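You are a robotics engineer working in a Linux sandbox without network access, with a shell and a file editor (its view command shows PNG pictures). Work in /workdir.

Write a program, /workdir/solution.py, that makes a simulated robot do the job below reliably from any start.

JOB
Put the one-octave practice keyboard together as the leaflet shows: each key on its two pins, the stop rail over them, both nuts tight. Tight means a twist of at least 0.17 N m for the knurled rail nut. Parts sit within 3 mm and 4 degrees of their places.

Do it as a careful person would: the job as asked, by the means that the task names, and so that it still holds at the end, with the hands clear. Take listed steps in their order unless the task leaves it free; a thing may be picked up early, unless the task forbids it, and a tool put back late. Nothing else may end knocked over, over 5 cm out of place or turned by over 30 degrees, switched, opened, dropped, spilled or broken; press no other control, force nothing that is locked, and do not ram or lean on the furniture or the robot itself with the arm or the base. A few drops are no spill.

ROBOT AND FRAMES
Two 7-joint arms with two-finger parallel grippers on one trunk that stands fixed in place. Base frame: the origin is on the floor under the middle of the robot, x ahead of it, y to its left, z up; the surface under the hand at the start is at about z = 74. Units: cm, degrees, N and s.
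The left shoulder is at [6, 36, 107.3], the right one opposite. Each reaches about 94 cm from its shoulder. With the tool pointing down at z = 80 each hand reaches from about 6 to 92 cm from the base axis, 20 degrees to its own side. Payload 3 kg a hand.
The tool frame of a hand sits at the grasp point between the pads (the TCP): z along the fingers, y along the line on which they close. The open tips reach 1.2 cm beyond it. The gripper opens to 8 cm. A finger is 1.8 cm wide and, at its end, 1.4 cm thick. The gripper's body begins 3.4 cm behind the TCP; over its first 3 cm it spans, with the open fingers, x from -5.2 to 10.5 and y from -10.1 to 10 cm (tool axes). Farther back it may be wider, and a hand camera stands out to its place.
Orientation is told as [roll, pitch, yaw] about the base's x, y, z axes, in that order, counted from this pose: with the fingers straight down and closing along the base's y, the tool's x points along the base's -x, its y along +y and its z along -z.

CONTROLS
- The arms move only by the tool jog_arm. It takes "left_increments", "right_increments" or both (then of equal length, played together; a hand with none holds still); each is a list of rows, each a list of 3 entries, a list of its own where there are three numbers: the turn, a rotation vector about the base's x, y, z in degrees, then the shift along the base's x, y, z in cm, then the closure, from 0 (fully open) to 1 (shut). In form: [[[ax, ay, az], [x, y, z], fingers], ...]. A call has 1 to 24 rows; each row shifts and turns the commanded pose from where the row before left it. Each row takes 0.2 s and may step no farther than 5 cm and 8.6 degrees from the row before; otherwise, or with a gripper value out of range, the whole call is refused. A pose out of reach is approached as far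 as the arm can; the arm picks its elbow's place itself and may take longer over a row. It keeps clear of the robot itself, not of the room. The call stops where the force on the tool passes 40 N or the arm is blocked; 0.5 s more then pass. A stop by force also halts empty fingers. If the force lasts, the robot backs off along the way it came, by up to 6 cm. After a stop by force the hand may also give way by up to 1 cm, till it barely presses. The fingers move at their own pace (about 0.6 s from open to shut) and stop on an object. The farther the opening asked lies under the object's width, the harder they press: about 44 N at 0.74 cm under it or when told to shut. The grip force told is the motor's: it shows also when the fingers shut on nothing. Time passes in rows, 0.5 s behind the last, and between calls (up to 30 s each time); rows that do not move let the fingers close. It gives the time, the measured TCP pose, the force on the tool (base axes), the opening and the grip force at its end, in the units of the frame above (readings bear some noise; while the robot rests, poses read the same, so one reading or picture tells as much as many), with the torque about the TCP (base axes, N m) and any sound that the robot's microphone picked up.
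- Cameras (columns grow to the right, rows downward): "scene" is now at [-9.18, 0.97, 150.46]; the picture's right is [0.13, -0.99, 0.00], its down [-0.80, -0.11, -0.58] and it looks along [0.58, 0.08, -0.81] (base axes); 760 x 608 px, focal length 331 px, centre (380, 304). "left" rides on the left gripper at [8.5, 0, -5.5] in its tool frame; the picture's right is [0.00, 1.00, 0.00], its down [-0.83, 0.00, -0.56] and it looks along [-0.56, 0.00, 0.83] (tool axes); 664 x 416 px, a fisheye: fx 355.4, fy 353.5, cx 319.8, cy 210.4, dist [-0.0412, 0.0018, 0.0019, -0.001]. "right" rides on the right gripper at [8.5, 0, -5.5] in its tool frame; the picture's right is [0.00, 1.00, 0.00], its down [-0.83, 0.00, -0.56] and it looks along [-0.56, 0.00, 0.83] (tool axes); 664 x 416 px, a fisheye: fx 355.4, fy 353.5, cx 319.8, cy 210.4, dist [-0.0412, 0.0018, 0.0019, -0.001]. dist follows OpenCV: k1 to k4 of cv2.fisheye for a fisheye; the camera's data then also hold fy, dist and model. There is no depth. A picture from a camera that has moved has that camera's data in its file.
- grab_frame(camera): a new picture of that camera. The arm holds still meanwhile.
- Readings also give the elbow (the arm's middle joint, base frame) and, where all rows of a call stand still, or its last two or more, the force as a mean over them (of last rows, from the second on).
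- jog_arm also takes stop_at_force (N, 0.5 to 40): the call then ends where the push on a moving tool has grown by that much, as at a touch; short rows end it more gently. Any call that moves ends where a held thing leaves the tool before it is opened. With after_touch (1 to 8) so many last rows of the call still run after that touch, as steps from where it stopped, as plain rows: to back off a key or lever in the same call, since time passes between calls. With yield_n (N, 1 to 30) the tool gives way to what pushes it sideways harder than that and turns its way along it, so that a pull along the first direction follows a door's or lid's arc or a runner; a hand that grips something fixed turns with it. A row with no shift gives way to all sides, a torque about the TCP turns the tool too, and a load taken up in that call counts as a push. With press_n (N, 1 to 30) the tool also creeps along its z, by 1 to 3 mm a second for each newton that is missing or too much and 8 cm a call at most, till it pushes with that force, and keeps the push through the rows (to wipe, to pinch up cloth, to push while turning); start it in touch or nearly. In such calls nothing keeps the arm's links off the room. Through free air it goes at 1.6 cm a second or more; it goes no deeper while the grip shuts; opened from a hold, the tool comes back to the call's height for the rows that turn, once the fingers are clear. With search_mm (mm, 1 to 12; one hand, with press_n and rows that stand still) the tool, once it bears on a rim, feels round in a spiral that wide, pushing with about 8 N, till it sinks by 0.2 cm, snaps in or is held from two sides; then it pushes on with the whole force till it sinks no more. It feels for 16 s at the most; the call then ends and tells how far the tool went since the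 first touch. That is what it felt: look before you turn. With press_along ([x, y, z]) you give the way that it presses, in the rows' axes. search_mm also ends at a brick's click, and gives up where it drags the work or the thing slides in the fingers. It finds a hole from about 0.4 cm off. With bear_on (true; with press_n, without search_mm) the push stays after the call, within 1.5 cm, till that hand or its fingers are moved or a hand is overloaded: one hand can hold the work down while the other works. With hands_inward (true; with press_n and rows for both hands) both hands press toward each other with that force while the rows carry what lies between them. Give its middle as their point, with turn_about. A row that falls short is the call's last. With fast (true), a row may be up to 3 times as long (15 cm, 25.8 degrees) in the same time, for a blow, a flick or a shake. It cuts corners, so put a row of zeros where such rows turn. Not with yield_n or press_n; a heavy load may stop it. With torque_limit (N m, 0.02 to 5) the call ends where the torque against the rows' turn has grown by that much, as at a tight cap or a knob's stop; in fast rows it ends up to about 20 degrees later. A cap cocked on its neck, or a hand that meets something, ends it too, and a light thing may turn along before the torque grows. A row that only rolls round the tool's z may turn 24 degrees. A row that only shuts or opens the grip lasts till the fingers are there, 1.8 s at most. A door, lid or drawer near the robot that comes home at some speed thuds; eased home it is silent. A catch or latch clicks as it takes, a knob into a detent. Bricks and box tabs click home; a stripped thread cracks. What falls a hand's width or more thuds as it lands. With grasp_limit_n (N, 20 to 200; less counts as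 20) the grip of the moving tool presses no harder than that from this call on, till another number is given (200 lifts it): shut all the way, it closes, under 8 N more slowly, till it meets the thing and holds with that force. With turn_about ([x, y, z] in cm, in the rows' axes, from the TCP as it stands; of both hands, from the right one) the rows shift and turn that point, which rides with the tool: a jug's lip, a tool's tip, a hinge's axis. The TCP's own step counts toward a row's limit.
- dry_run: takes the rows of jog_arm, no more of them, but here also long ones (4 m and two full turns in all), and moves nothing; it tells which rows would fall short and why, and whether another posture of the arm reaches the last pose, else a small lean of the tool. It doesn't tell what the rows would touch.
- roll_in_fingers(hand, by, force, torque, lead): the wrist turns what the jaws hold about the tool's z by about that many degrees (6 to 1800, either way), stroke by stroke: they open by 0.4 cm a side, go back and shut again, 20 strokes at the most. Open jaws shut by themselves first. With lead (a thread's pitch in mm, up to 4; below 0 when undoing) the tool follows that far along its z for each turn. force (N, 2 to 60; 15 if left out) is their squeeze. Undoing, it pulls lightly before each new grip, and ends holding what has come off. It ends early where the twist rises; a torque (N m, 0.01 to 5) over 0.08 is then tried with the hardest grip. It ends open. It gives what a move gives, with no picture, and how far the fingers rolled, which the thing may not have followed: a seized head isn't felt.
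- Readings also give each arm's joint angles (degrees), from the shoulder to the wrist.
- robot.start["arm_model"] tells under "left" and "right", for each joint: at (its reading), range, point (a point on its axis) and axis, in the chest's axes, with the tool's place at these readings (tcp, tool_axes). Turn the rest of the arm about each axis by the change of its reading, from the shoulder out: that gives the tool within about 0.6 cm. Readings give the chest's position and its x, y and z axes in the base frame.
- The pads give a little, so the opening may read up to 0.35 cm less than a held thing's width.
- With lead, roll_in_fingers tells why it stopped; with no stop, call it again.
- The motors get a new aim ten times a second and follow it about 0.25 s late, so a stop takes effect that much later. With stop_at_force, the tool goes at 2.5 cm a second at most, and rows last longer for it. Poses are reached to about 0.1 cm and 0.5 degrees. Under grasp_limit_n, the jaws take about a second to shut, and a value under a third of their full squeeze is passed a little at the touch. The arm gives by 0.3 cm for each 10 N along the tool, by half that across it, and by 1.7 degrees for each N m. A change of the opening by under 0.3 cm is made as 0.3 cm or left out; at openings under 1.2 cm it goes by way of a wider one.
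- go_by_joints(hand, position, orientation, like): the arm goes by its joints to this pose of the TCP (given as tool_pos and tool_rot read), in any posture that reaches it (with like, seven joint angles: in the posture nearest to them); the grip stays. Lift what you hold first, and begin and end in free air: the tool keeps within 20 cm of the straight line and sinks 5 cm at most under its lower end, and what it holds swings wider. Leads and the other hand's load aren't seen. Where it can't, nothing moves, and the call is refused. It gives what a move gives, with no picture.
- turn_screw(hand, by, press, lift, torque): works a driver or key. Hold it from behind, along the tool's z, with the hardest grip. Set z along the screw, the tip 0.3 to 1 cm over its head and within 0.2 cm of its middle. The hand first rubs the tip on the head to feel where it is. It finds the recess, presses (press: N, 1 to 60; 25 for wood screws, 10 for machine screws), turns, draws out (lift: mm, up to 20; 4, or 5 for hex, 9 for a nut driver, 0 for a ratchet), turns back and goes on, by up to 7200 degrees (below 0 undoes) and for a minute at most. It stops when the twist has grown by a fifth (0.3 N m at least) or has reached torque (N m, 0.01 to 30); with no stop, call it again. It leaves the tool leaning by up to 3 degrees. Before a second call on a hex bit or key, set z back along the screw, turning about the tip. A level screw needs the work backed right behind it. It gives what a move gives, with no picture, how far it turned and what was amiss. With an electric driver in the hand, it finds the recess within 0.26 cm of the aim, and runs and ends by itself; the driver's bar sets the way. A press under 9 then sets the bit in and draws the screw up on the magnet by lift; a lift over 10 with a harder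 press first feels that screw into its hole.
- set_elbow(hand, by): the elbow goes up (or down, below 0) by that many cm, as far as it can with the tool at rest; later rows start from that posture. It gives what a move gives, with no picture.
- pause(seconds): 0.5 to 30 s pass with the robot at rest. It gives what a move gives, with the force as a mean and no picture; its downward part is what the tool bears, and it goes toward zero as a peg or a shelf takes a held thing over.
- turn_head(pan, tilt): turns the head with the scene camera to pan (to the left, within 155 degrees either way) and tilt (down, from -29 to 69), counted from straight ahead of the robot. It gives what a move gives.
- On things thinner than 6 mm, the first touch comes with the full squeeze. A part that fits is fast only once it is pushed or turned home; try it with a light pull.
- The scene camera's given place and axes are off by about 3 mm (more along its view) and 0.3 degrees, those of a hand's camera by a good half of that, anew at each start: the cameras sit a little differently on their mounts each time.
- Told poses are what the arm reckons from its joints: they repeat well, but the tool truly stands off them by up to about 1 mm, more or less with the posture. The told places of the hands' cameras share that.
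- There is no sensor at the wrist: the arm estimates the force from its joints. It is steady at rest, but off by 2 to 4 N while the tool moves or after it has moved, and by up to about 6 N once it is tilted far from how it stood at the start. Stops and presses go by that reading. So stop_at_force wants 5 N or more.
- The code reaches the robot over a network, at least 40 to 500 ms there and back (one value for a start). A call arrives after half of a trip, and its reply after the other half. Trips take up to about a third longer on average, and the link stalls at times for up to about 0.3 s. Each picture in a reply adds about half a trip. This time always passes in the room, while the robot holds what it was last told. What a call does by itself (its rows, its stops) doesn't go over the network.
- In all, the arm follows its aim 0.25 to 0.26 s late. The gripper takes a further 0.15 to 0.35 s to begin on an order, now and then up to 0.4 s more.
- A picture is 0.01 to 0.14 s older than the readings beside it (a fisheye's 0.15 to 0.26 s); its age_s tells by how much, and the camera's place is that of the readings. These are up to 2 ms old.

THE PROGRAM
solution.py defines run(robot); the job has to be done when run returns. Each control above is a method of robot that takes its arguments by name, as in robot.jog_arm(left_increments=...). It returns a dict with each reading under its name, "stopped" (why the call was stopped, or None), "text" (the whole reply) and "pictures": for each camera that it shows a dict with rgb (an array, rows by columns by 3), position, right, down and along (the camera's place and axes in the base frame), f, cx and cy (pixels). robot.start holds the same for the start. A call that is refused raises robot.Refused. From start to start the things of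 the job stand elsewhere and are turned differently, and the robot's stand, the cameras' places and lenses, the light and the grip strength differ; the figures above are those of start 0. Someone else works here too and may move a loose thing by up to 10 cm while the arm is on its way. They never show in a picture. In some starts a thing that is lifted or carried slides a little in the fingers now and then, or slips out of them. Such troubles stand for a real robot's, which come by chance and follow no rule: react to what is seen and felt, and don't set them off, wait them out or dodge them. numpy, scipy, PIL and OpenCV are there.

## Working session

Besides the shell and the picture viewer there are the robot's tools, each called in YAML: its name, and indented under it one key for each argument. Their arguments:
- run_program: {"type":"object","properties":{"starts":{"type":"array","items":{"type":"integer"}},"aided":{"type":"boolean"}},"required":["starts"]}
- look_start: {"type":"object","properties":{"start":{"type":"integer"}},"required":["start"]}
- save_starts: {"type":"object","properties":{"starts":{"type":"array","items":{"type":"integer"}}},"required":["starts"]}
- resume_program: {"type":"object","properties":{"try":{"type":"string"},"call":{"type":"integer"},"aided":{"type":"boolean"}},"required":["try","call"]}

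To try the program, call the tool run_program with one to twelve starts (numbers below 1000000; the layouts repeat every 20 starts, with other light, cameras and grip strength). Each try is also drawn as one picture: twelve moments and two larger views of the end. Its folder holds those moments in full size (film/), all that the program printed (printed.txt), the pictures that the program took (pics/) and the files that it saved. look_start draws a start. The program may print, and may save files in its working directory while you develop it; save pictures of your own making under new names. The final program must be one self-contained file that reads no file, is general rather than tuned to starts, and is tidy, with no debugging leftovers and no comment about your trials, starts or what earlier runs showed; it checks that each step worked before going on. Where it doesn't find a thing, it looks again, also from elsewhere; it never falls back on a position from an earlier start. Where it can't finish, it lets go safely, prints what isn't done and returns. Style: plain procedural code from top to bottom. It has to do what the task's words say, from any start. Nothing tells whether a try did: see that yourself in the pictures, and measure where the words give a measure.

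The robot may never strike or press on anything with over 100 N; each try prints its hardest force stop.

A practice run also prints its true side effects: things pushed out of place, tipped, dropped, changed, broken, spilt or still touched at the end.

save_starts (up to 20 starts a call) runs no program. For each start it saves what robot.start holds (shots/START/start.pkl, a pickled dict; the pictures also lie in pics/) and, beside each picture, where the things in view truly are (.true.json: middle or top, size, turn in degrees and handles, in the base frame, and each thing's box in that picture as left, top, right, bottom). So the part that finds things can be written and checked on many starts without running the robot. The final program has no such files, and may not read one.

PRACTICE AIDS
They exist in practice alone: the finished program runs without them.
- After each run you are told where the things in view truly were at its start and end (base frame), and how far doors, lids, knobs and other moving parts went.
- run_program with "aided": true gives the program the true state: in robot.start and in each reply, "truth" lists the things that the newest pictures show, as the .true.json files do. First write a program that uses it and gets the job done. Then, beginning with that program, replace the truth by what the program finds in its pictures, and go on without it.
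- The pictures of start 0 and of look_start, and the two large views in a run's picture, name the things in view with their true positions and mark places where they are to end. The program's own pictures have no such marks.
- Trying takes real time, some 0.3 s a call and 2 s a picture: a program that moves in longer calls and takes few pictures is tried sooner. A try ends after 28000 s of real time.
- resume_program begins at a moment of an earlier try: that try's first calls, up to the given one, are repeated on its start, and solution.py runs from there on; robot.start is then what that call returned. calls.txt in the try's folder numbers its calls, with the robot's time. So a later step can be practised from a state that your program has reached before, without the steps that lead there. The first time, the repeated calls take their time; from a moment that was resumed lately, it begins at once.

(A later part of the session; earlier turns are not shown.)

```bash
cd /workdir && ls && wc -l src/*.py && cat mk.py && ls tmp | head -100
```

```text
crop.py
dev.py
dr.py
ed.py
explore_head.py
fitframe.py
fitlib.py
lg.py
lib0.py
mapv.py
mk.py
mkdrop.py
mkres.py
mont.py
mv.py
ov.py
pics
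res.py
res2.py
res3.py
runs
s2.sh
sa.py
sa2.py
shots
sl.sh
solution.py
src
st.py
start0
t1.py
t10.py
t11.py
t12.py
t13.py
t14.py
t15.py
t16.py
t17.py
t18.py
t2.py
t3.py
t4.py
t5.py
t6.py
t7.py
t8.py
t9.py
tmp
truth_all.txt
truthlib.py
  188 src/a_base.py
  142 src/b_survey.py
  207 src/c_fit.py
   86 src/d_locate.py
  251 src/e_move.py
  176 src/f_plan.py
  355 src/g_steps.py
  283 src/h_fallen.py
  128 src/i_job.py
 1816 total
import sys,glob
fs=sorted(glob.glob('/workdir/src/[a-y]_*.py'))+sys.argv[1:]
open('/workdir/solution.py','w').write(''.join(open(f).read() for f in fs))
a.png
b.png
dbg.py
droplib.py
m.png
m0.png
m1.png
m2.png
m_26_140.png
m_27_116.png
m_30_119.png
m_33_119.png
m_33_136.png
m_34_146.png
map0.pkl
map1.pkl
map2.pkl
map3.pkl
map4.pkl
map5.pkl
map6.pkl
map7.pkl
map8.pkl
map9.pkl
mapv.py
o0.txt
o1.txt
o10.txt
o11.txt
o15.txt
o16.txt
o2.txt
o20.txt
o26.txt
o3.txt
o6.txt
o7.txt
o9.txt
old_job.py
r1.png
r2.png
resume.py
s1.py
src_021
src_024
src_026
stress.py
t_rail.py
t_rail2.py
test.py
views.pkl
x1.py
```

```bash
cd /workdir && cat src/a_base.py src/b_survey.py
```

```text
"""Assembles the one-octave practice keyboard: twelve keys, the stop rail and two nuts.

The hand cameras find the parts on the table and fit their outlines. Each part is picked up,
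measured again in the fingers, lined up with the frame in one picture, lowered and checked.
Lengths are in cm, angles in degrees, poses are 4 x 4 matrices.
"""
import collections
import functools
import itertools

import cv2
import numpy as np
from numpy.linalg import inv, norm
from scipy.ndimage import gaussian_filter, gaussian_filter1d, map_coordinates, maximum_filter
from scipy.optimize import linear_sum_assignment
from scipy.spatial.transform import Rotation

# ---------------------------------------------------------------- the robot

TABLE = 74.0
SIDE = {'left': 1, 'right': -1}
DOWN = np.diag([-1.0, 1.0, -1.0, 1.0])
TIP = 1.2
OPEN = 8.0

# ---------------------------------------------------------------- the kit
# Frame axes: x to the treble, y to the back, z up from the table.
# A part's origin lies on its top face; a key's is at its balance hole, with y towards the tail.

PITCH = 1.37
BALANCE_Y = 3.11
KEY_BED = 3.3
CHEEK_TOP = 5.2
STUD_X, STUD_Y, STUD_TOP = 9.9, 1.0, 8.05
THREAD_MM = 1.0
KNURL = 0.7
TWIST, LEAST_TWIST = 0.3, 0.21
WHITE_SLOTS = {'C': 0, 'D': 2, 'E': 4, 'F': 5, 'G': 7, 'A': 9, 'B': 11}
DOT_TINTS = {'C': (0.68, 0.11), 'D': (0.5, -0.15), 'E': (0.27, -0.7), 'F': (-0.1, -0.13),
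             'G': (-0.35, 0.13), 'A': (0.0, 0.6), 'B': (0.3, 0.55)}
HEIGHT = {'white': 1.8, 'black': 1.8, 'rail': 1.4, 'nut': 1.5, 'frame': 0.0, 'leaflet': 0.0,
          **{name: 1.8 for name in WHITE_SLOTS}}
WIDTH = {'black': 1.22, 'rail': 1.78, 'nut': 2.6, **{name: 1.22 for name in WHITE_SLOTS}}

# The kind of a part that has fallen also tells by how many quarter turns about its y axis it lies over.
# Its origin then lies on whichever face is up.
Fallen = collections.namedtuple('Fallen', 'kind quarters')
for fallen in [Fallen(kind, quarters) for kind in WIDTH for quarters in (0, 1, -1, 2)]:
    WIDTH[fallen], HEIGHT[fallen] = (WIDTH[fallen.kind], HEIGHT[fallen.kind])[::-1 if fallen.quarters % 2 else 1]

state = {}


class Trouble(Exception):
    """A step did not go as planned and has to be taken again."""


# ---------------------------------------------------------------- geometry

def pose(xyz=(0, 0, 0), turn=(0, 0, 0)):
    T = np.eye(4)
    T[:3, :3] = Rotation.from_rotvec(turn, degrees=True).as_matrix()
    T[:3, 3] = xyz
    return T


def nudge(step):
    return pose(step[:3], step[3:6])


def apply(T, points):
    return np.asarray(points, float) @ T[:3, :3].T + T[:3, 3]


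def turn_of(T):
    return Rotation.from_matrix(T[:3, :3]).as_rotvec(degrees=True)


def difference(A, B):
    """Shift and turn that lead from A to B, in A's axes."""
    D = inv(A) @ B
    return np.r_[D[:3, 3], turn_of(D)]


def wrap(angle):
    return (angle + 180) % 360 - 180


def yaw_of(T):
    """How far the pose is turned about the vertical."""
    return np.degrees(np.arctan2(T[1, 0] - T[0, 1], T[0, 0] + T[1, 1]))


def lying(kind, x, y, yaw):
    return pose((x, y, TABLE + HEIGHT[kind]), (0, 0, yaw))


def name_of(kind):
    return kind.kind if isinstance(kind, Fallen) else kind


def rolled(fallen):
    """From a fallen part's own axes to those that it lies in."""
    return pose((0, 0, -HEIGHT[fallen] / 2), (0, 90 * fallen.quarters, 0)) @ pose((0, 0, HEIGHT[fallen.kind] / 2))


def head_offset(name):
    """How far the middle of a white key's wide head lies to the treble side of its lever."""
    return (list(WHITE_SLOTS).index(name) - 3) * PITCH * 12 / 7 - (WHITE_SLOTS[name] - 5.5) * PITCH


def corners_of(boxes):
    return np.array([corner for low, high in boxes for corner in itertools.product(*zip(low, high))])


def within(points, polygon, margin):
    """Which points lie inside a convex polygon by at least the margin."""
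    corners = cv2.convexHull(np.float32(polygon))[:, 0]
    sides = np.roll(corners, -1, 0) - corners
    return (((points[:, None] - corners) * sides[:, ::-1] * (-1, 1)).sum(2) >= margin * norm(sides, axis=1)).all(1)


def crosses(eye, points, boxes):
    """Which of the lines of sight from the eye to the points pass through a box."""
    d = points - eye
    d = np.where(np.abs(d) < 1e-9, 1e-9, d)
    hidden = np.zeros(len(points), bool)
    for low, high in boxes:
        a, b = (np.array(low) - eye) / d, (np.array(high) - eye) / d
        enter, leave = np.minimum(a, b).max(1), np.maximum(a, b).min(1)
        hidden |= (enter < leave) & (enter < 1) & (leave > 0)
    return hidden


# ---------------------------------------------------------------- pictures

def camera_pose(picture):
    T = np.eye(4)
    u, _, vt = np.linalg.svd(np.column_stack([picture['right'], picture['down'], picture['along']]))
    T[:3, :3] = u @ vt
    T[:3, 3] = picture['position']
    return T


def make_view(picture, hand, gap):
    rgb = np.asarray(picture['rgb'], np.float32)
    r, g, b = rgb[..., 0], rgb[..., 1], rgb[..., 2]
    return dict(picture, rgb=rgb, told=camera_pose(picture), hand=hand, gap=gap, load=[],
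                channels=np.dstack([(r + 2 * g + b) / 4, 2.5 * (r - g), 1.2 * (b - g)]))


def eye_of(view):
    """The camera's true pose: the told one, corrected for how it sits on its mount."""
    return view['told'] @ state['mount'][view['hand']]


def pixels(view, points):
    """Where points in the camera's axes appear in its fisheye picture."""
    x, y, z = points[..., 0], points[..., 1], points[..., 2]
    r = np.hypot(x, y) + 1e-12
    t = np.arctan2(r, z)
    k, t2 = view['dist'], t * t
    s = t * (1 + t2 * (k[0] + t2 * (k[1] + t2 * (k[2] + t2 * k[3])))) / r
    return np.stack([view['cx'] + view['f'] * s * x, view['cy'] + view['fy'] * s * y], -1)


def in_sight(view, points):
    """Which points in the camera's axes lie inside the picture and not behind the gripper."""
    uv = pixels(view, points)
    height, width = view['rgb'].shape[:2]
    inside = ((uv[:, 0] > 8) & (uv[:, 0] < width - 9) & (uv[:, 1] > 6) & (uv[:, 1] < height - 7)
              & (norm(uv - (view['cx'], view['cy']), axis=1) < view['f']))
    boxes = [((-2.6, -10.5, -10), (2.6, 10.5, -3.1))]
    for side in (1, -1):
        for x, near, far, top, end in ((1.15, -0.05, 1.7, -1.0, 1.45), (1.3, 0.3, 2.3, -1.8, -0.5),
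                                       (1.3, 0.9, 3.0, -3.4, -1.3)):
            ys = sorted((side * (view['gap'] / 2 + near), side * (view['gap'] / 2 + far)))
            boxes.append(((-x, ys[0], top), (x, ys[1], end)))
    lens = state['lens'][view['hand']]
    inside[inside] = ~crosses(lens[:3, 3], apply(lens, points[inside]), boxes)
    return inside


def sample(image, uv):
    flat = np.asarray(uv, np.float32).reshape(-1, uv.shape[-2], 2)
    values = cv2.remap(image, flat, None, cv2.INTER_LINEAR, borderMode=cv2.BORDER_REPLICATE)
    return values.reshape(uv.shape[:-1] + (-1,))


# ---------------------------------------------------------------- finding things on the table

MAP_ORIGIN = np.array([20.0, -78.0])
MAP_SHAPE = (270, 468)
MAP_SCALE = 3
LEVELS = (0.0, 1.7, 2.9, 5.2)


def tints(rgb):
    """Log brightness, redness and blueness."""
    log = np.log(rgb + 4)
    return np.stack([log[..., 1], log[..., 0] - log[..., 1], log[..., 2] - log[..., 1]], -1)


def ramp(value, zero, one):
    return np.clip((value - zero) / (one - zero), 0, 1)


def table_tint(tint, weight):
    """The green table's own tint around each cell of one picture's map."""
    middle = tint[weight > 0.25 * weight.max()]
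    typical = np.median(middle[middle[:, 1] < np.percentile(middle[:, 1], 30)], axis=0)
    bare = (weight > 0) & (np.abs(tint - typical) < (0.45, 0.07, 0.12)).all(-1)
    bare = bare.astype(np.float32)[..., None]
    share = cv2.GaussianBlur(bare, (0, 0), 6 * MAP_SCALE)[..., None]
    return (cv2.GaussianBlur(tint * bare, (0, 0), 6 * MAP_SCALE) + 0.02 * typical) / (share + 0.02)


def map_table(views):
    """Maps of the table from above, one for each level, in tints relative to the bare table."""
    cells = MAP_ORIGIN + np.indices(MAP_SHAPE).reshape(2, -1).T / MAP_SCALE
    sums = {level: np.zeros(MAP_SHAPE + (4,), np.float32) for level in LEVELS}
    for view in views:
        eye, picture = eye_of(view), tints(view['rgb'])
        view['table'] = None
        for level in LEVELS:
            points = apply(inv(eye), np.c_[cells, np.full(len(cells), TABLE + level)])
            weight = in_sight(view, points) * ((eye[2, 3] - TABLE) / norm(points, axis=1)) ** 12
            weight = weight.reshape(MAP_SHAPE)
            tint = sample(picture, pixels(view, points).reshape(MAP_SHAPE + (2,)))
            if view['table'] is None:
                view['table'] = table_tint(tint, weight)
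            sums[level] += weight[..., None] * np.dstack([tint - view['table'], np.ones(MAP_SHAPE)])
    return {level: np.where(s[..., 3:] > 2e-3, s[..., :3] / (s[..., 3:] + 1e-12), np.nan)
            for level, s in sums.items()}


def table_rim(tint):
    """The table's outline in a map, as columns and rows."""
    bare = (np.abs(np.nan_to_num(tint, nan=9)) < (0.3, 0.06, 0.1)).all(-1).astype(np.uint8)
    rims = cv2.findContours(cv2.morphologyEx(bare, cv2.MORPH_OPEN, np.ones((3, 3))), cv2.RETR_EXTERNAL,
                            cv2.CHAIN_APPROX_SIMPLE)[0]
    return cv2.convexHull(max(rims, key=cv2.contourArea))[:, 0]


def classify(maps, rim):
    """For each material and level, how much each cell looks like it."""
    classes, top = {}, cv2.fillConvexPoly(np.zeros(MAP_SHAPE, np.uint8), rim, 1)
    for level, tint in maps.items():
        light, red, blue = tint[..., 0], tint[..., 1], tint[..., 2]
        green = ramp(red, 0.13, 0.06) * ramp(light, 0.4, 0.25)
        white = ramp(light, 0.3, 0.5) * ramp(blue, -0.1, -0.02)
        yellow = ramp(light, -0.05, 0.15) * ramp(red, 0.12, 0.2) * ramp(blue, -0.04, -0.12)
        brown = ramp(red, 0.08, 0.16) * (1 - yellow) * ramp(light, 0.6, 0.4) * top
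        dark = ramp(red, 0.04, 0.12) * ramp(light, 0.1, -0.15) * top
        pale = ramp(light, 0.0, 0.2) * ramp(red, 0.02, 0.07) * ramp(red, 0.26, 0.19)
        brass = ramp(red, 0.08, 0.16) * ramp(blue, -0.18, -0.28)
        for name, share in dict(green=green, white=white, yellow=yellow, brown=brown, dark=dark,
                                pale=pale, brass=brass).items():
            classes[name, level] = np.nan_to_num(share).astype(np.float32)
            classes['not ' + name, level] = 1 - classes[name, level]
    return classes


def spots(xs, ys):
    return np.array(list(itertools.product(xs, ys)), float)


def ring(radius, count):
    angles = np.arange(count) * 2 * np.pi / count
    return radius * np.c_[np.cos(angles), np.sin(angles)]


def template(kind):
    """Groups of spots on and around a thing, each with the material and level to be seen there."""
    span = np.linspace
    lever = [('yellow', 1.7, spots((-0.25, 0.25), span(1, 9.6, 7))),
             ('yellow', 1.7, spots((0,), (-2.2, -1.2))),
             ('not yellow', 1.7, spots((-0.25, 0.25), (10.8, 11.3))),
             ('not yellow', 1.7, spots((-1.2, 1.2), span(-2, 9.6, 5)))]
    if state['fitted']:
        inside = [('white', 5.2, spots((-7.5,), (-8, -5, -2))), ('yellow', 5.2, spots((-7.5,), (2, 5, 8, 11)))]
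    else:
        inside = [('green', 1.7, spots(span(-6, 6, 5), (-10.8, -9, -7, -5))),
                  ('brown', 1.7, spots(span(-6, 6, 5), (-3.2, -0.5, 6, 9)))]
    return {
        'white': lever + [('white', 1.7, spots((-0.25, 0.25), span(-3.5, -11.5, 6))),
                          ('not white', 1.7, spots((-1.2, 1.2), span(-3.5, -9.5, 4)))],
        'black': lever + [('dark', 2.9, spots((-0.2, 0.2), span(-4, -9.6, 5))),
                          ('not yellow', 2.9, spots((0,), (-3.8, -4.4)))],
        'rail': [('brown', 1.7, spots((-0.4, 0.4), span(-10.8, 10.8, 9))),
                 ('brown', 1.7, spots((0,), (-10.8, 10.8))),
                 ('green', 0.0, spots((-1.9, 1.9), span(-10, 10, 7))),
                 ('not brown', 1.7, spots((-0.4, 0.4), (-12.3, 12.3)))],
        'nut': [('brass', 1.7, ring(0.8, 10)), ('not brass', 1.7, ring(1.9, 12)),
                ('not yellow', 1.7, ring(1.9, 12))],
        'frame': [('brown', 5.2, spots((-10.7, -9.1), span(-13.2, 13.2, 8))),
                  ('brown', 5.2, spots((9.1, 10.7), span(-13.2, 13.2, 8))),
                  ('not brown', 5.2, spots((-10, 10), (-15.8, -16.8, 15.8, 16.8))),
                  ('not brown', 5.2, spots((-15, -13.2, 13.2, 15), span(-12, 12, 7)))] + inside,
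        'leaflet': [('pale', 0.0, spots(span(-19.5, 19.5, 21), (0.5, 1.0))),
                    ('green', 0.0, spots(span(-19.5, 19.5, 14), (-0.7,))),
                    ('pale', 2.9, spots(span(-19.5, 19.5, 21), (1.7,))),
                    ('pale', 1.7, spots((-20, 20), (1.0,))),
                    ('not pale', 1.7, spots((-22, 22), (0.6,)))]}[kind]


def best_matches(classes, kind, anchors, count, apart):
    """The best places (score, x, y, yaw) for a thing, tried at the anchor cells in all turns."""
    cells, groups = np.argwhere(anchors), template(kind)
    best, best_yaw = np.zeros(len(cells)), np.zeros(len(cells))
    turns = {'nut': [0], 'rail': range(0, 180, 2), 'leaflet': range(-130, -49)}.get(kind, range(0, 360, 2))
    padded = {(name, level): np.pad(classes[name, level], 80) for name, level, _ in groups}
    width = MAP_SHAPE[1] + 160
    index = (cells + 80) @ (width, 1)
    for yaw in turns:
        turn = pose(turn=(0, 0, yaw))[:2, :2]
        live, score = np.arange(len(cells)), np.ones(len(cells))
        for name, level, where in groups:
            offsets = np.rint(where @ turn.T * MAP_SCALE).astype(int) @ (width, 1)
            score = score * (0.15 + 0.85 * padded[name, level].take(index[live, None] + offsets).mean(1))
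            better = score > np.maximum(best[live], 0.15)
            live, score = live[better], score[better]
        best[live], best_yaw[live] = score, yaw
    matches, places = [], MAP_ORIGIN + cells / MAP_SCALE
    while len(matches) < count and best.any():
        i = best.argmax()
        matches.append((best[i], *places[i], best_yaw[i]))
        best[norm(places - places[i], axis=1) < apart] = 0
    return matches
```

```bash
cd /workdir && cat src/c_fit.py src/d_locate.py
```

```text
# ---------------------------------------------------------------- fitting outlines

# Across an edge, going outward: which channels change, and whether the sign is known.
BRIGHT = (-1, 0, 0, 1)
DARK = (1, 0, 0, 1)
GREEN_FELT = (0, 1, 0, 1)
RED_FELT = (0, -1, 0, 1)
BRASS = (0, -1, 1, 1)
BUSHING = (0.7, -0.5, 0, 1)
ANY = (1, 1, 1, 0)


def line(start, end, outward, look, rim=False, step=0.3):
    """Rows of point, direction, outward, look and whether it only shows as a silhouette."""
    count = max(3, int(norm(np.subtract(end, start)) / step) + 1)
    along = np.subtract(end, start) / norm(np.subtract(end, start))
    return [[*point, *along, *outward, *look, rim] for point in np.linspace(start, end, count)]


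def circle(centre, radius, look, count, rim=False):
    return [[centre[0] + radius * c, centre[1] + radius * s, centre[2], -s, c, 0, c, s, 0, *look, rim]
            for c, s in ring(1, count)]


def sides(half, start, end, z, look, middle=0.0, rim=False, step=0.3):
    return [row for s in (-1, 1) for row in
            line((middle + s * half, start, z), (middle + s * half, end, z), (s, 0, 0), look, rim, step)]


def across(left, right, y, z, facing, look, rim=False, step=0.12):
    return line((left, y, z), (right, y, z), (0, facing, 0), look, rim, step)


def box_edges(boxes):
    """All twelve edges of each box."""
    rows = []
    for box in boxes:
        for start, end in itertools.combinations(corners_of([box]), 2):
            if np.count_nonzero(end - start) == 1:
                outward, inset = np.sign((start + end - box[0] - box[1]).round(6)), 0.2 * np.sign(end - start)
                rows += line(start + inset, end - inset, outward, ANY, step=0.8 if inset[1] else 0.3)
    return rows


@functools.cache
def fallen_outline(fallen):
    """The edges of a part that may lie any way up."""
    if fallen.kind == 'nut':
        top = KNURL - 1.5 if fallen.quarters else 0
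        far, near = (np.array(circle((0, 0, z), 1.25, BRASS, 30, rim=True)) for z in (top, top - KNURL))
        near[:, 6:12] *= -1
        return np.vstack([far, near, circle((0, 0, 0), 0.3, DARK, 14)])
    rows = np.array(box_edges(body(fallen.kind)))
    if fallen.kind == 'rail':
        rows = np.vstack([rows] + [circle((0, y, z), 0.37, ANY, 10) for y in (-STUD_X, STUD_X) for z in (0, -1.4)])
    T = rolled(fallen)
    return np.c_[apply(T, rows[:, :3]), rows[:, 3:6] @ T[:3, :3].T, rows[:, 6:9] @ T[:3, :3].T, rows[:, 9:]]


def outline(kind):
    """The edges of a thing that show in a picture."""
    if isinstance(kind, Fallen):
        return fallen_outline(kind)
    if kind == 'nut':
        return np.array(circle((0, 0, 0), 1.25, BRASS, 36) + circle((0, 0, 0), 0.3, DARK, 12))
    if kind == 'rail':
        rows = sides(0.885, -11, 11, 0, ANY, rim=True)
        for s in (-1, 1):
            rows += across(-0.6, 0.6, 11.4 * s, 0, s, ANY) + circle((0, STUD_X * s, 0), 0.37, ANY, 14)
        return np.array(rows)
    if kind == 'frame':
        rows = sides(11.347, -13.6, 13.6, 5.11, ANY, rim=True, step=0.45)
        for s, key in ((-1, 'C'), (1, 'B')):
            if key in dict(state['fitted']):
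                rows += line((8.45 * s, -12.4, 5.11), (8.45 * s, 13, 5.11), (-s, 0, 0), BRIGHT, True, 0.45)
        rows += sides(8.34, -11, -4.7, 2.09, GREEN_FELT, step=0.45)
        rows += sides(8.34, 11.2, 12.4, 3.18, GREEN_FELT, step=0.45)
        for left, right in ((-11, -8.9), (8.9, 11)):
            rows += across(left, right, 14.04, 5.11, 1, ANY, True, 0.2)
            rows += across(left, right, -14.0, 5.11, -1, ANY, True, 0.2)
        for y, z, facing, look in ((-11.465, 2.09, -1, GREEN_FELT), (-4.18, 2.09, 1, GREEN_FELT),
                                   (2.71, 3.18, -1, RED_FELT), (3.51, 3.18, 1, RED_FELT), (10.79, 3.18, -1, GREEN_FELT)):
            rows += across(-7.8, 7.8, y, z, facing, look, True, 0.45)
        return np.array(rows)
    rows = across(-0.4, 0.4, 10.2, 0, 1, BRIGHT)
    rows += across(-0.12, 0.12, -0.32, 0, -1, DARK, step=0.04) + across(-0.12, 0.12, 0.32, 0, 1, DARK, step=0.04)
    rows += sides(0.38, -0.22, 0.22, 0, BUSHING, step=0.08)
    if kind == 'black':
        rows += sides(0.46, -10.1, -3.5, 1.1, DARK, rim=True, step=0.2) + across(-0.3, 0.3, -3.3, 1.1, 1, DARK, True, 0.08)
        return np.array(rows + sides(0.61, -2.8, 9.9, 0, BRIGHT, step=0.45))
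    rows += sides(0.61, -10.4, 9.9, 0, BRIGHT) + across(-0.4, 0.4, -2.8, 0, 1, BRIGHT)
    if kind in WHITE_SLOTS:
        middle = head_offset(kind)
        rows += sides(1.1, -15.5, -11.1, 0, BRIGHT, middle)
        rows += across(middle - 0.85, middle + 0.85, -15.8, 0, -1, BRIGHT, step=0.2)
    return np.array(rows)


def stud_edges(eye):
    """The sides of the two studs as they stand out from where the eye is."""
    rows = []
    for x, side in itertools.product((-STUD_X, STUD_X), (-1, 1)):
        outward = np.cross((0, 0, side), eye - (x, STUD_Y, 0))
        outward /= norm(outward)
        foot = (x, STUD_Y, 0) + 0.3 * outward
        rows += line(foot + (0, 0, 5.5), foot + (0, 0, 7.7), outward, ANY, step=0.2)
    return rows


def body(kind):
    """The boxes that a thing is made of."""
    if isinstance(kind, Fallen):
        return [np.sort(apply(rolled(kind), box), axis=0) for box in body(kind.kind)]
    if kind == 'nut':
        return [((-1.25, -1.25, -1.5), (1.25, 1.25, 0))]
    if kind == 'rail':
        return [((-0.9, -11.4, -1.4), (0.9, 11.4, 0))]
    if kind == 'frame':
        boxes = [((8.4, -14.05, 0), (11.35, 14.05, 5.1)), ((-11.35, -14.05, 0), (-8.4, 14.05, 5.1)),
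                 ((-8.4, -14, 0), (8.4, -13, 3.1))]
        return boxes + [((x - 0.3, STUD_Y - 0.3, 5), (x + 0.3, STUD_Y + 0.3, STUD_TOP)) for x in (-STUD_X, STUD_X)]
    if kind == 'black':
        return [((-0.61, -10.6, -1.8), (0.61, 10.2, 0)), ((-0.5, -10.3, 0), (0.5, -3.27, 1.1))]
    middle = head_offset(kind) if kind in WHITE_SLOTS else 0.0
    return [((-0.61, -10.8, -1.8), (0.61, 10.2, 0)), ((middle - 1.1, -15.8, -1.8), (middle + 1.1, -10.8, 0))]


def grown(boxes, by):
    return [(np.subtract(low, by), np.add(high, by)) for low, high in boxes]


def seen_edges(view, edges, T, kind, covers):
    """The edge rows that the view can show, with the thing at T in the camera's axes."""
    eye = inv(T)[:3, 3]
    if kind == 'frame':
        edges = np.vstack([edges, stud_edges(eye)])
    points, outward = edges[:, :3], edges[:, 6:9]
    seen = in_sight(view, apply(T, points))
    seen &= (edges[:, 13] == 0) | (((eye - points) * outward).sum(1) < 0.05 * (eye[2] - points[:, 2]))
    if isinstance(kind, Fallen):
        seen &= (kind.kind == 'nut') | ~crosses(eye, points, grown(body(kind), -0.02))
    else:
        seen &= ~crosses(eye, points + (0, 0, 0.1) + 0.15 * (eye - points) / norm(eye - points, axis=1)[:, None],
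                         body(kind)[:3])
    for cover, place in list(covers) + view['load']:
        local = inv(place) @ eye_of(view) @ T
        seen &= ~crosses(apply(local, eye), apply(local, points), grown(body(cover), (0.12, 0.12, 0)))
    return edges[seen]


def find_edges(view, edges, T, reach):
    """Searches across each edge for the sharpest step: its pixel, normal and strength."""
    uv = pixels(view, apply(T, edges[:, :3]))
    along = pixels(view, apply(T, edges[:, :3] + 0.02 * edges[:, 3:6])) - uv
    along /= norm(along, axis=1)[:, None] + 1e-12
    normal = np.c_[-along[:, 1], along[:, 0]]
    outward = pixels(view, apply(T, edges[:, :3] + 0.02 * edges[:, 6:9])) - uv
    normal *= np.sign((normal * outward).sum(1))[:, None]
    steps = np.arange(-reach - 2, reach + 2.01, 0.5)
    grid = (uv[:, None, None] + steps[:, None, None] * normal[:, None, None]
            + np.array([-1.5, 0, 1.5])[:, None] * along[:, None, None])
    profile = sample(view['channels'], grid.reshape(len(uv), -1, 2)).reshape(len(uv), len(steps), 3, 3).mean(2)
    slope = 2 * gaussian_filter1d(profile, 1.6, axis=1, order=1) * edges[:, None, 9:12]
    strength = np.where(edges[:, 12:13] > 0, np.maximum(slope.sum(2), 0), norm(slope, axis=2))
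    score = strength / (gaussian_filter1d(profile[..., 0], 3, axis=1) + 20) * np.exp(-0.5 * (steps / reach) ** 2)
    score[:, 1:-1] *= strength[:, 1:-1] >= np.maximum(strength[:, :-2], strength[:, 2:])
    best, rows = score[:, 4:-4].argmax(1) + 4, np.arange(len(uv))
    before, peak, after = (strength[rows, best + k] for k in (-1, 0, 1))
    offset = steps[best] + 0.5 * np.clip((after - before) / (2 * np.maximum(2 * peak - before - after, 1e-6)), -1, 1)
    return uv + offset[:, None] * normal, normal, peak * (score[rows, best] > 0)


def adjust(kind, views, place, spread, reaches, covers=()):
    """Fits the numbers x, of prior spread about zero, so that place(x, i) puts the outline on view i.

    Returns x and the share of the edges that were met. Long sides often lie against their like, so fewer do.
    """
    edges, spread = outline(kind), np.asarray(spread, float)
    x, met = np.zeros(len(spread)), []
    for reach in reaches:
        normal_matrix, gradient, met = np.diag(spread ** -2), x / spread ** 2, []
        for i, view in enumerate(views):
            T = place(x, i)
            seen = seen_edges(view, edges, T, kind, covers)
            if len(seen) < 6:
                continue
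            found, normal, strength = find_edges(view, seen, T, reach)
            misses = np.array([((pixels(view, apply(place(x + step, i), seen[:, :3])) - found) * normal).sum(1)
                               for step in np.vstack([0 * x, 1e-3 * np.eye(len(x))])])
            miss, slopes = misses[0], (misses[1:] - misses[0]) / 1e-3
            weight = ramp(strength, 1.5, 5.5) / (1 + (miss / (reach / 3)) ** 2) / 1.5 ** 2
            normal_matrix += (slopes * weight) @ slopes.T
            gradient = gradient + slopes @ (weight * miss)
            met.append(np.c_[np.abs(seen[:, 4]) > 0.7, (strength > 2) & (np.abs(miss) < 1.3)])
        x = x - np.linalg.solve(normal_matrix, gradient)
    lengthwise, met = np.vstack(met + [np.zeros((0, 2), bool)]).T
    return x, min(met[~lengthwise].sum() / max(6, (~lengthwise).sum()),
                  1.5 * met[lengthwise].sum() / max(6, lengthwise.sum()))


def fit(kind, views, base, spread, reach, inner=np.eye(4), covers=()):
    """The pose base @ small move @ inner that fits the views, and how well it does."""
    cameras = [inv(eye_of(view)) @ base for view in views]
    reaches = [r for r in (20, 14, 10, 7, 5) if r <= reach] + [4, 3, 2, 2]
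    x, quality = adjust(kind, views, lambda x, i: cameras[i] @ nudge(x) @ inner, spread, reaches, covers)
    return base @ nudge(x) @ inner, quality

# ---------------------------------------------------------------- the survey

def fit_lying(kind, view, T, reach, covers=()):
    """Fits a part that lies on the table. It starts from a few turns, as a shadow can pass for an edge."""
    fits = []
    for turn in (0, 3, -3):
        start = T @ pose((np.radians(turn) * 5, 0, 0), (0, 0, turn))
        fits.append(fit(kind, [view], start, (0.7, 0.7, 0.03, 0.05, 0.05, 2.5), reach, covers=covers))
        if fits[-1][1] > 0.92 or kind == 'nut':
            break
    return max(fits, key=lambda entry: entry[1])


def best_view(views, T, points):
    """The view that shows most of these points of a thing, from nearest by."""
    def merit(view):
        seen = apply(inv(eye_of(view)) @ T, points)
        return in_sight(view, seen).mean() - 0.01 * norm(seen, axis=1).mean()
    return max(views, key=merit)


def blot(mask, T, boxes, margin):
    """Marks a thing's footprint in a map."""
    for low, high in boxes:
        corners = spots((low[0] - margin, high[0] + margin), (low[1] - margin, high[1] + margin))
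        cells = (apply(T, np.c_[corners, np.zeros(4)])[:, :2] - MAP_ORIGIN) * MAP_SCALE
        cv2.fillConvexPoly(mask, np.rint(cells[[0, 1, 3, 2], ::-1]).astype(np.int32), 1)


def near(share, cells):
    return cv2.dilate(share, np.ones((2 * cells + 1, 2 * cells + 1))) > 0.5


def name_white_keys(keys, views, names):
    """Gives each white key the name whose dot is most like its own."""
    costs = np.zeros((len(keys), len(names)))
    for i, key in enumerate(keys):
        view = best_view(views, key['pose'], [(0, y, 0) for y in (-15, -14, -13, -8, -3, 0)])
        T = fit_lying('white', view, key['pose'], 5)[0]
        cell = np.clip(np.rint((T[:2, 3] - MAP_ORIGIN) * MAP_SCALE).astype(int), 0, np.subtract(MAP_SHAPE, 1))
        for j, name in enumerate(names):
            dot = np.c_[ring(0.65, 16) + (head_offset(name), -13.8), np.zeros(16)]
            tint = tints(sample(view['rgb'], pixels(view, apply(inv(eye_of(view)) @ T, dot))))
            costs[i, j] = norm(np.median(tint - view['table'][tuple(cell)], axis=0)[1:] - DOT_TINTS[name])
    for i, j in zip(*linear_sum_assignment(costs)):
        keys[i]['kind'] = names[j]


def read_table(views, wanted):
    """Finds the frame, the leaflet and the wanted kinds of loose part in the views."""
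    maps = map_table(views)
    rim = table_rim(maps[0.0])
    classes, taken = classify(maps, rim), np.zeros(MAP_SHAPE, np.uint8)
    found = {'parts': [], 'table': MAP_ORIGIN + rim[:, ::-1] / MAP_SCALE}
    coarse = (np.indices(MAP_SHAPE) % 2 == 0).all(0)
    for kind, anchors, least in (('frame', near(classes['brown', 1.7], 24) & coarse, 0.35),
                                 ('leaflet', near(classes['pale', 0.0], 1) & near(classes['green', 0.0], 1), 0.45)):
        for score, *place in best_matches(classes, kind, anchors, 1, 8):
            if score > least:
                found[kind] = lying(kind, *place)
    if 'frame' in state and 'frame' not in found:
        found['frame'] = state['frame']
    if 'frame' in found:
        blot(taken, found['frame'], [((-11.4, -14.1), (11.4, 14.1))], 0)
    if 'leaflet' in found:
        blot(taken, found['leaflet'], [((-21, 0), (21, 40))], 0)
    names = [name for name in WHITE_SLOTS if name in wanted]
    for kind, count, anchors in (('white', len(names), near(classes['yellow', 1.7], 2)),
                                 ('black', wanted.count('black'), near(classes['yellow', 1.7], 2)),
                                 ('rail', wanted.count('rail'), near(classes['brown', 1.7], 0)),
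                                 ('nut', wanted.count('nut'), near(classes['brass', 1.7], 2))):
        for score, *place in best_matches(classes, kind, anchors & (taken == 0), count + 4, 1.5) if count else []:
            T = lying(kind, *place)
            cell = np.rint((np.array(place[:2]) - MAP_ORIGIN) * MAP_SCALE).astype(int)
            if count == 0 or score < 0.45 or taken[tuple(cell)]:
                continue
            T, quality = fit_lying(kind, best_view(views, T, outline(kind)[::5, :3]), T, 7)
            note('   found', kind, '%.2f %.2f' % (score, quality), T[:2, 3], round(yaw_of(T)))
            if quality > 0.4:
                found['parts'].append({'kind': kind, 'pose': T})
                blot(taken, T, body(kind), 0.3)
                count -= 1
    name_white_keys([part for part in found['parts'] if part['kind'] == 'white'], views, names)
    return found
```

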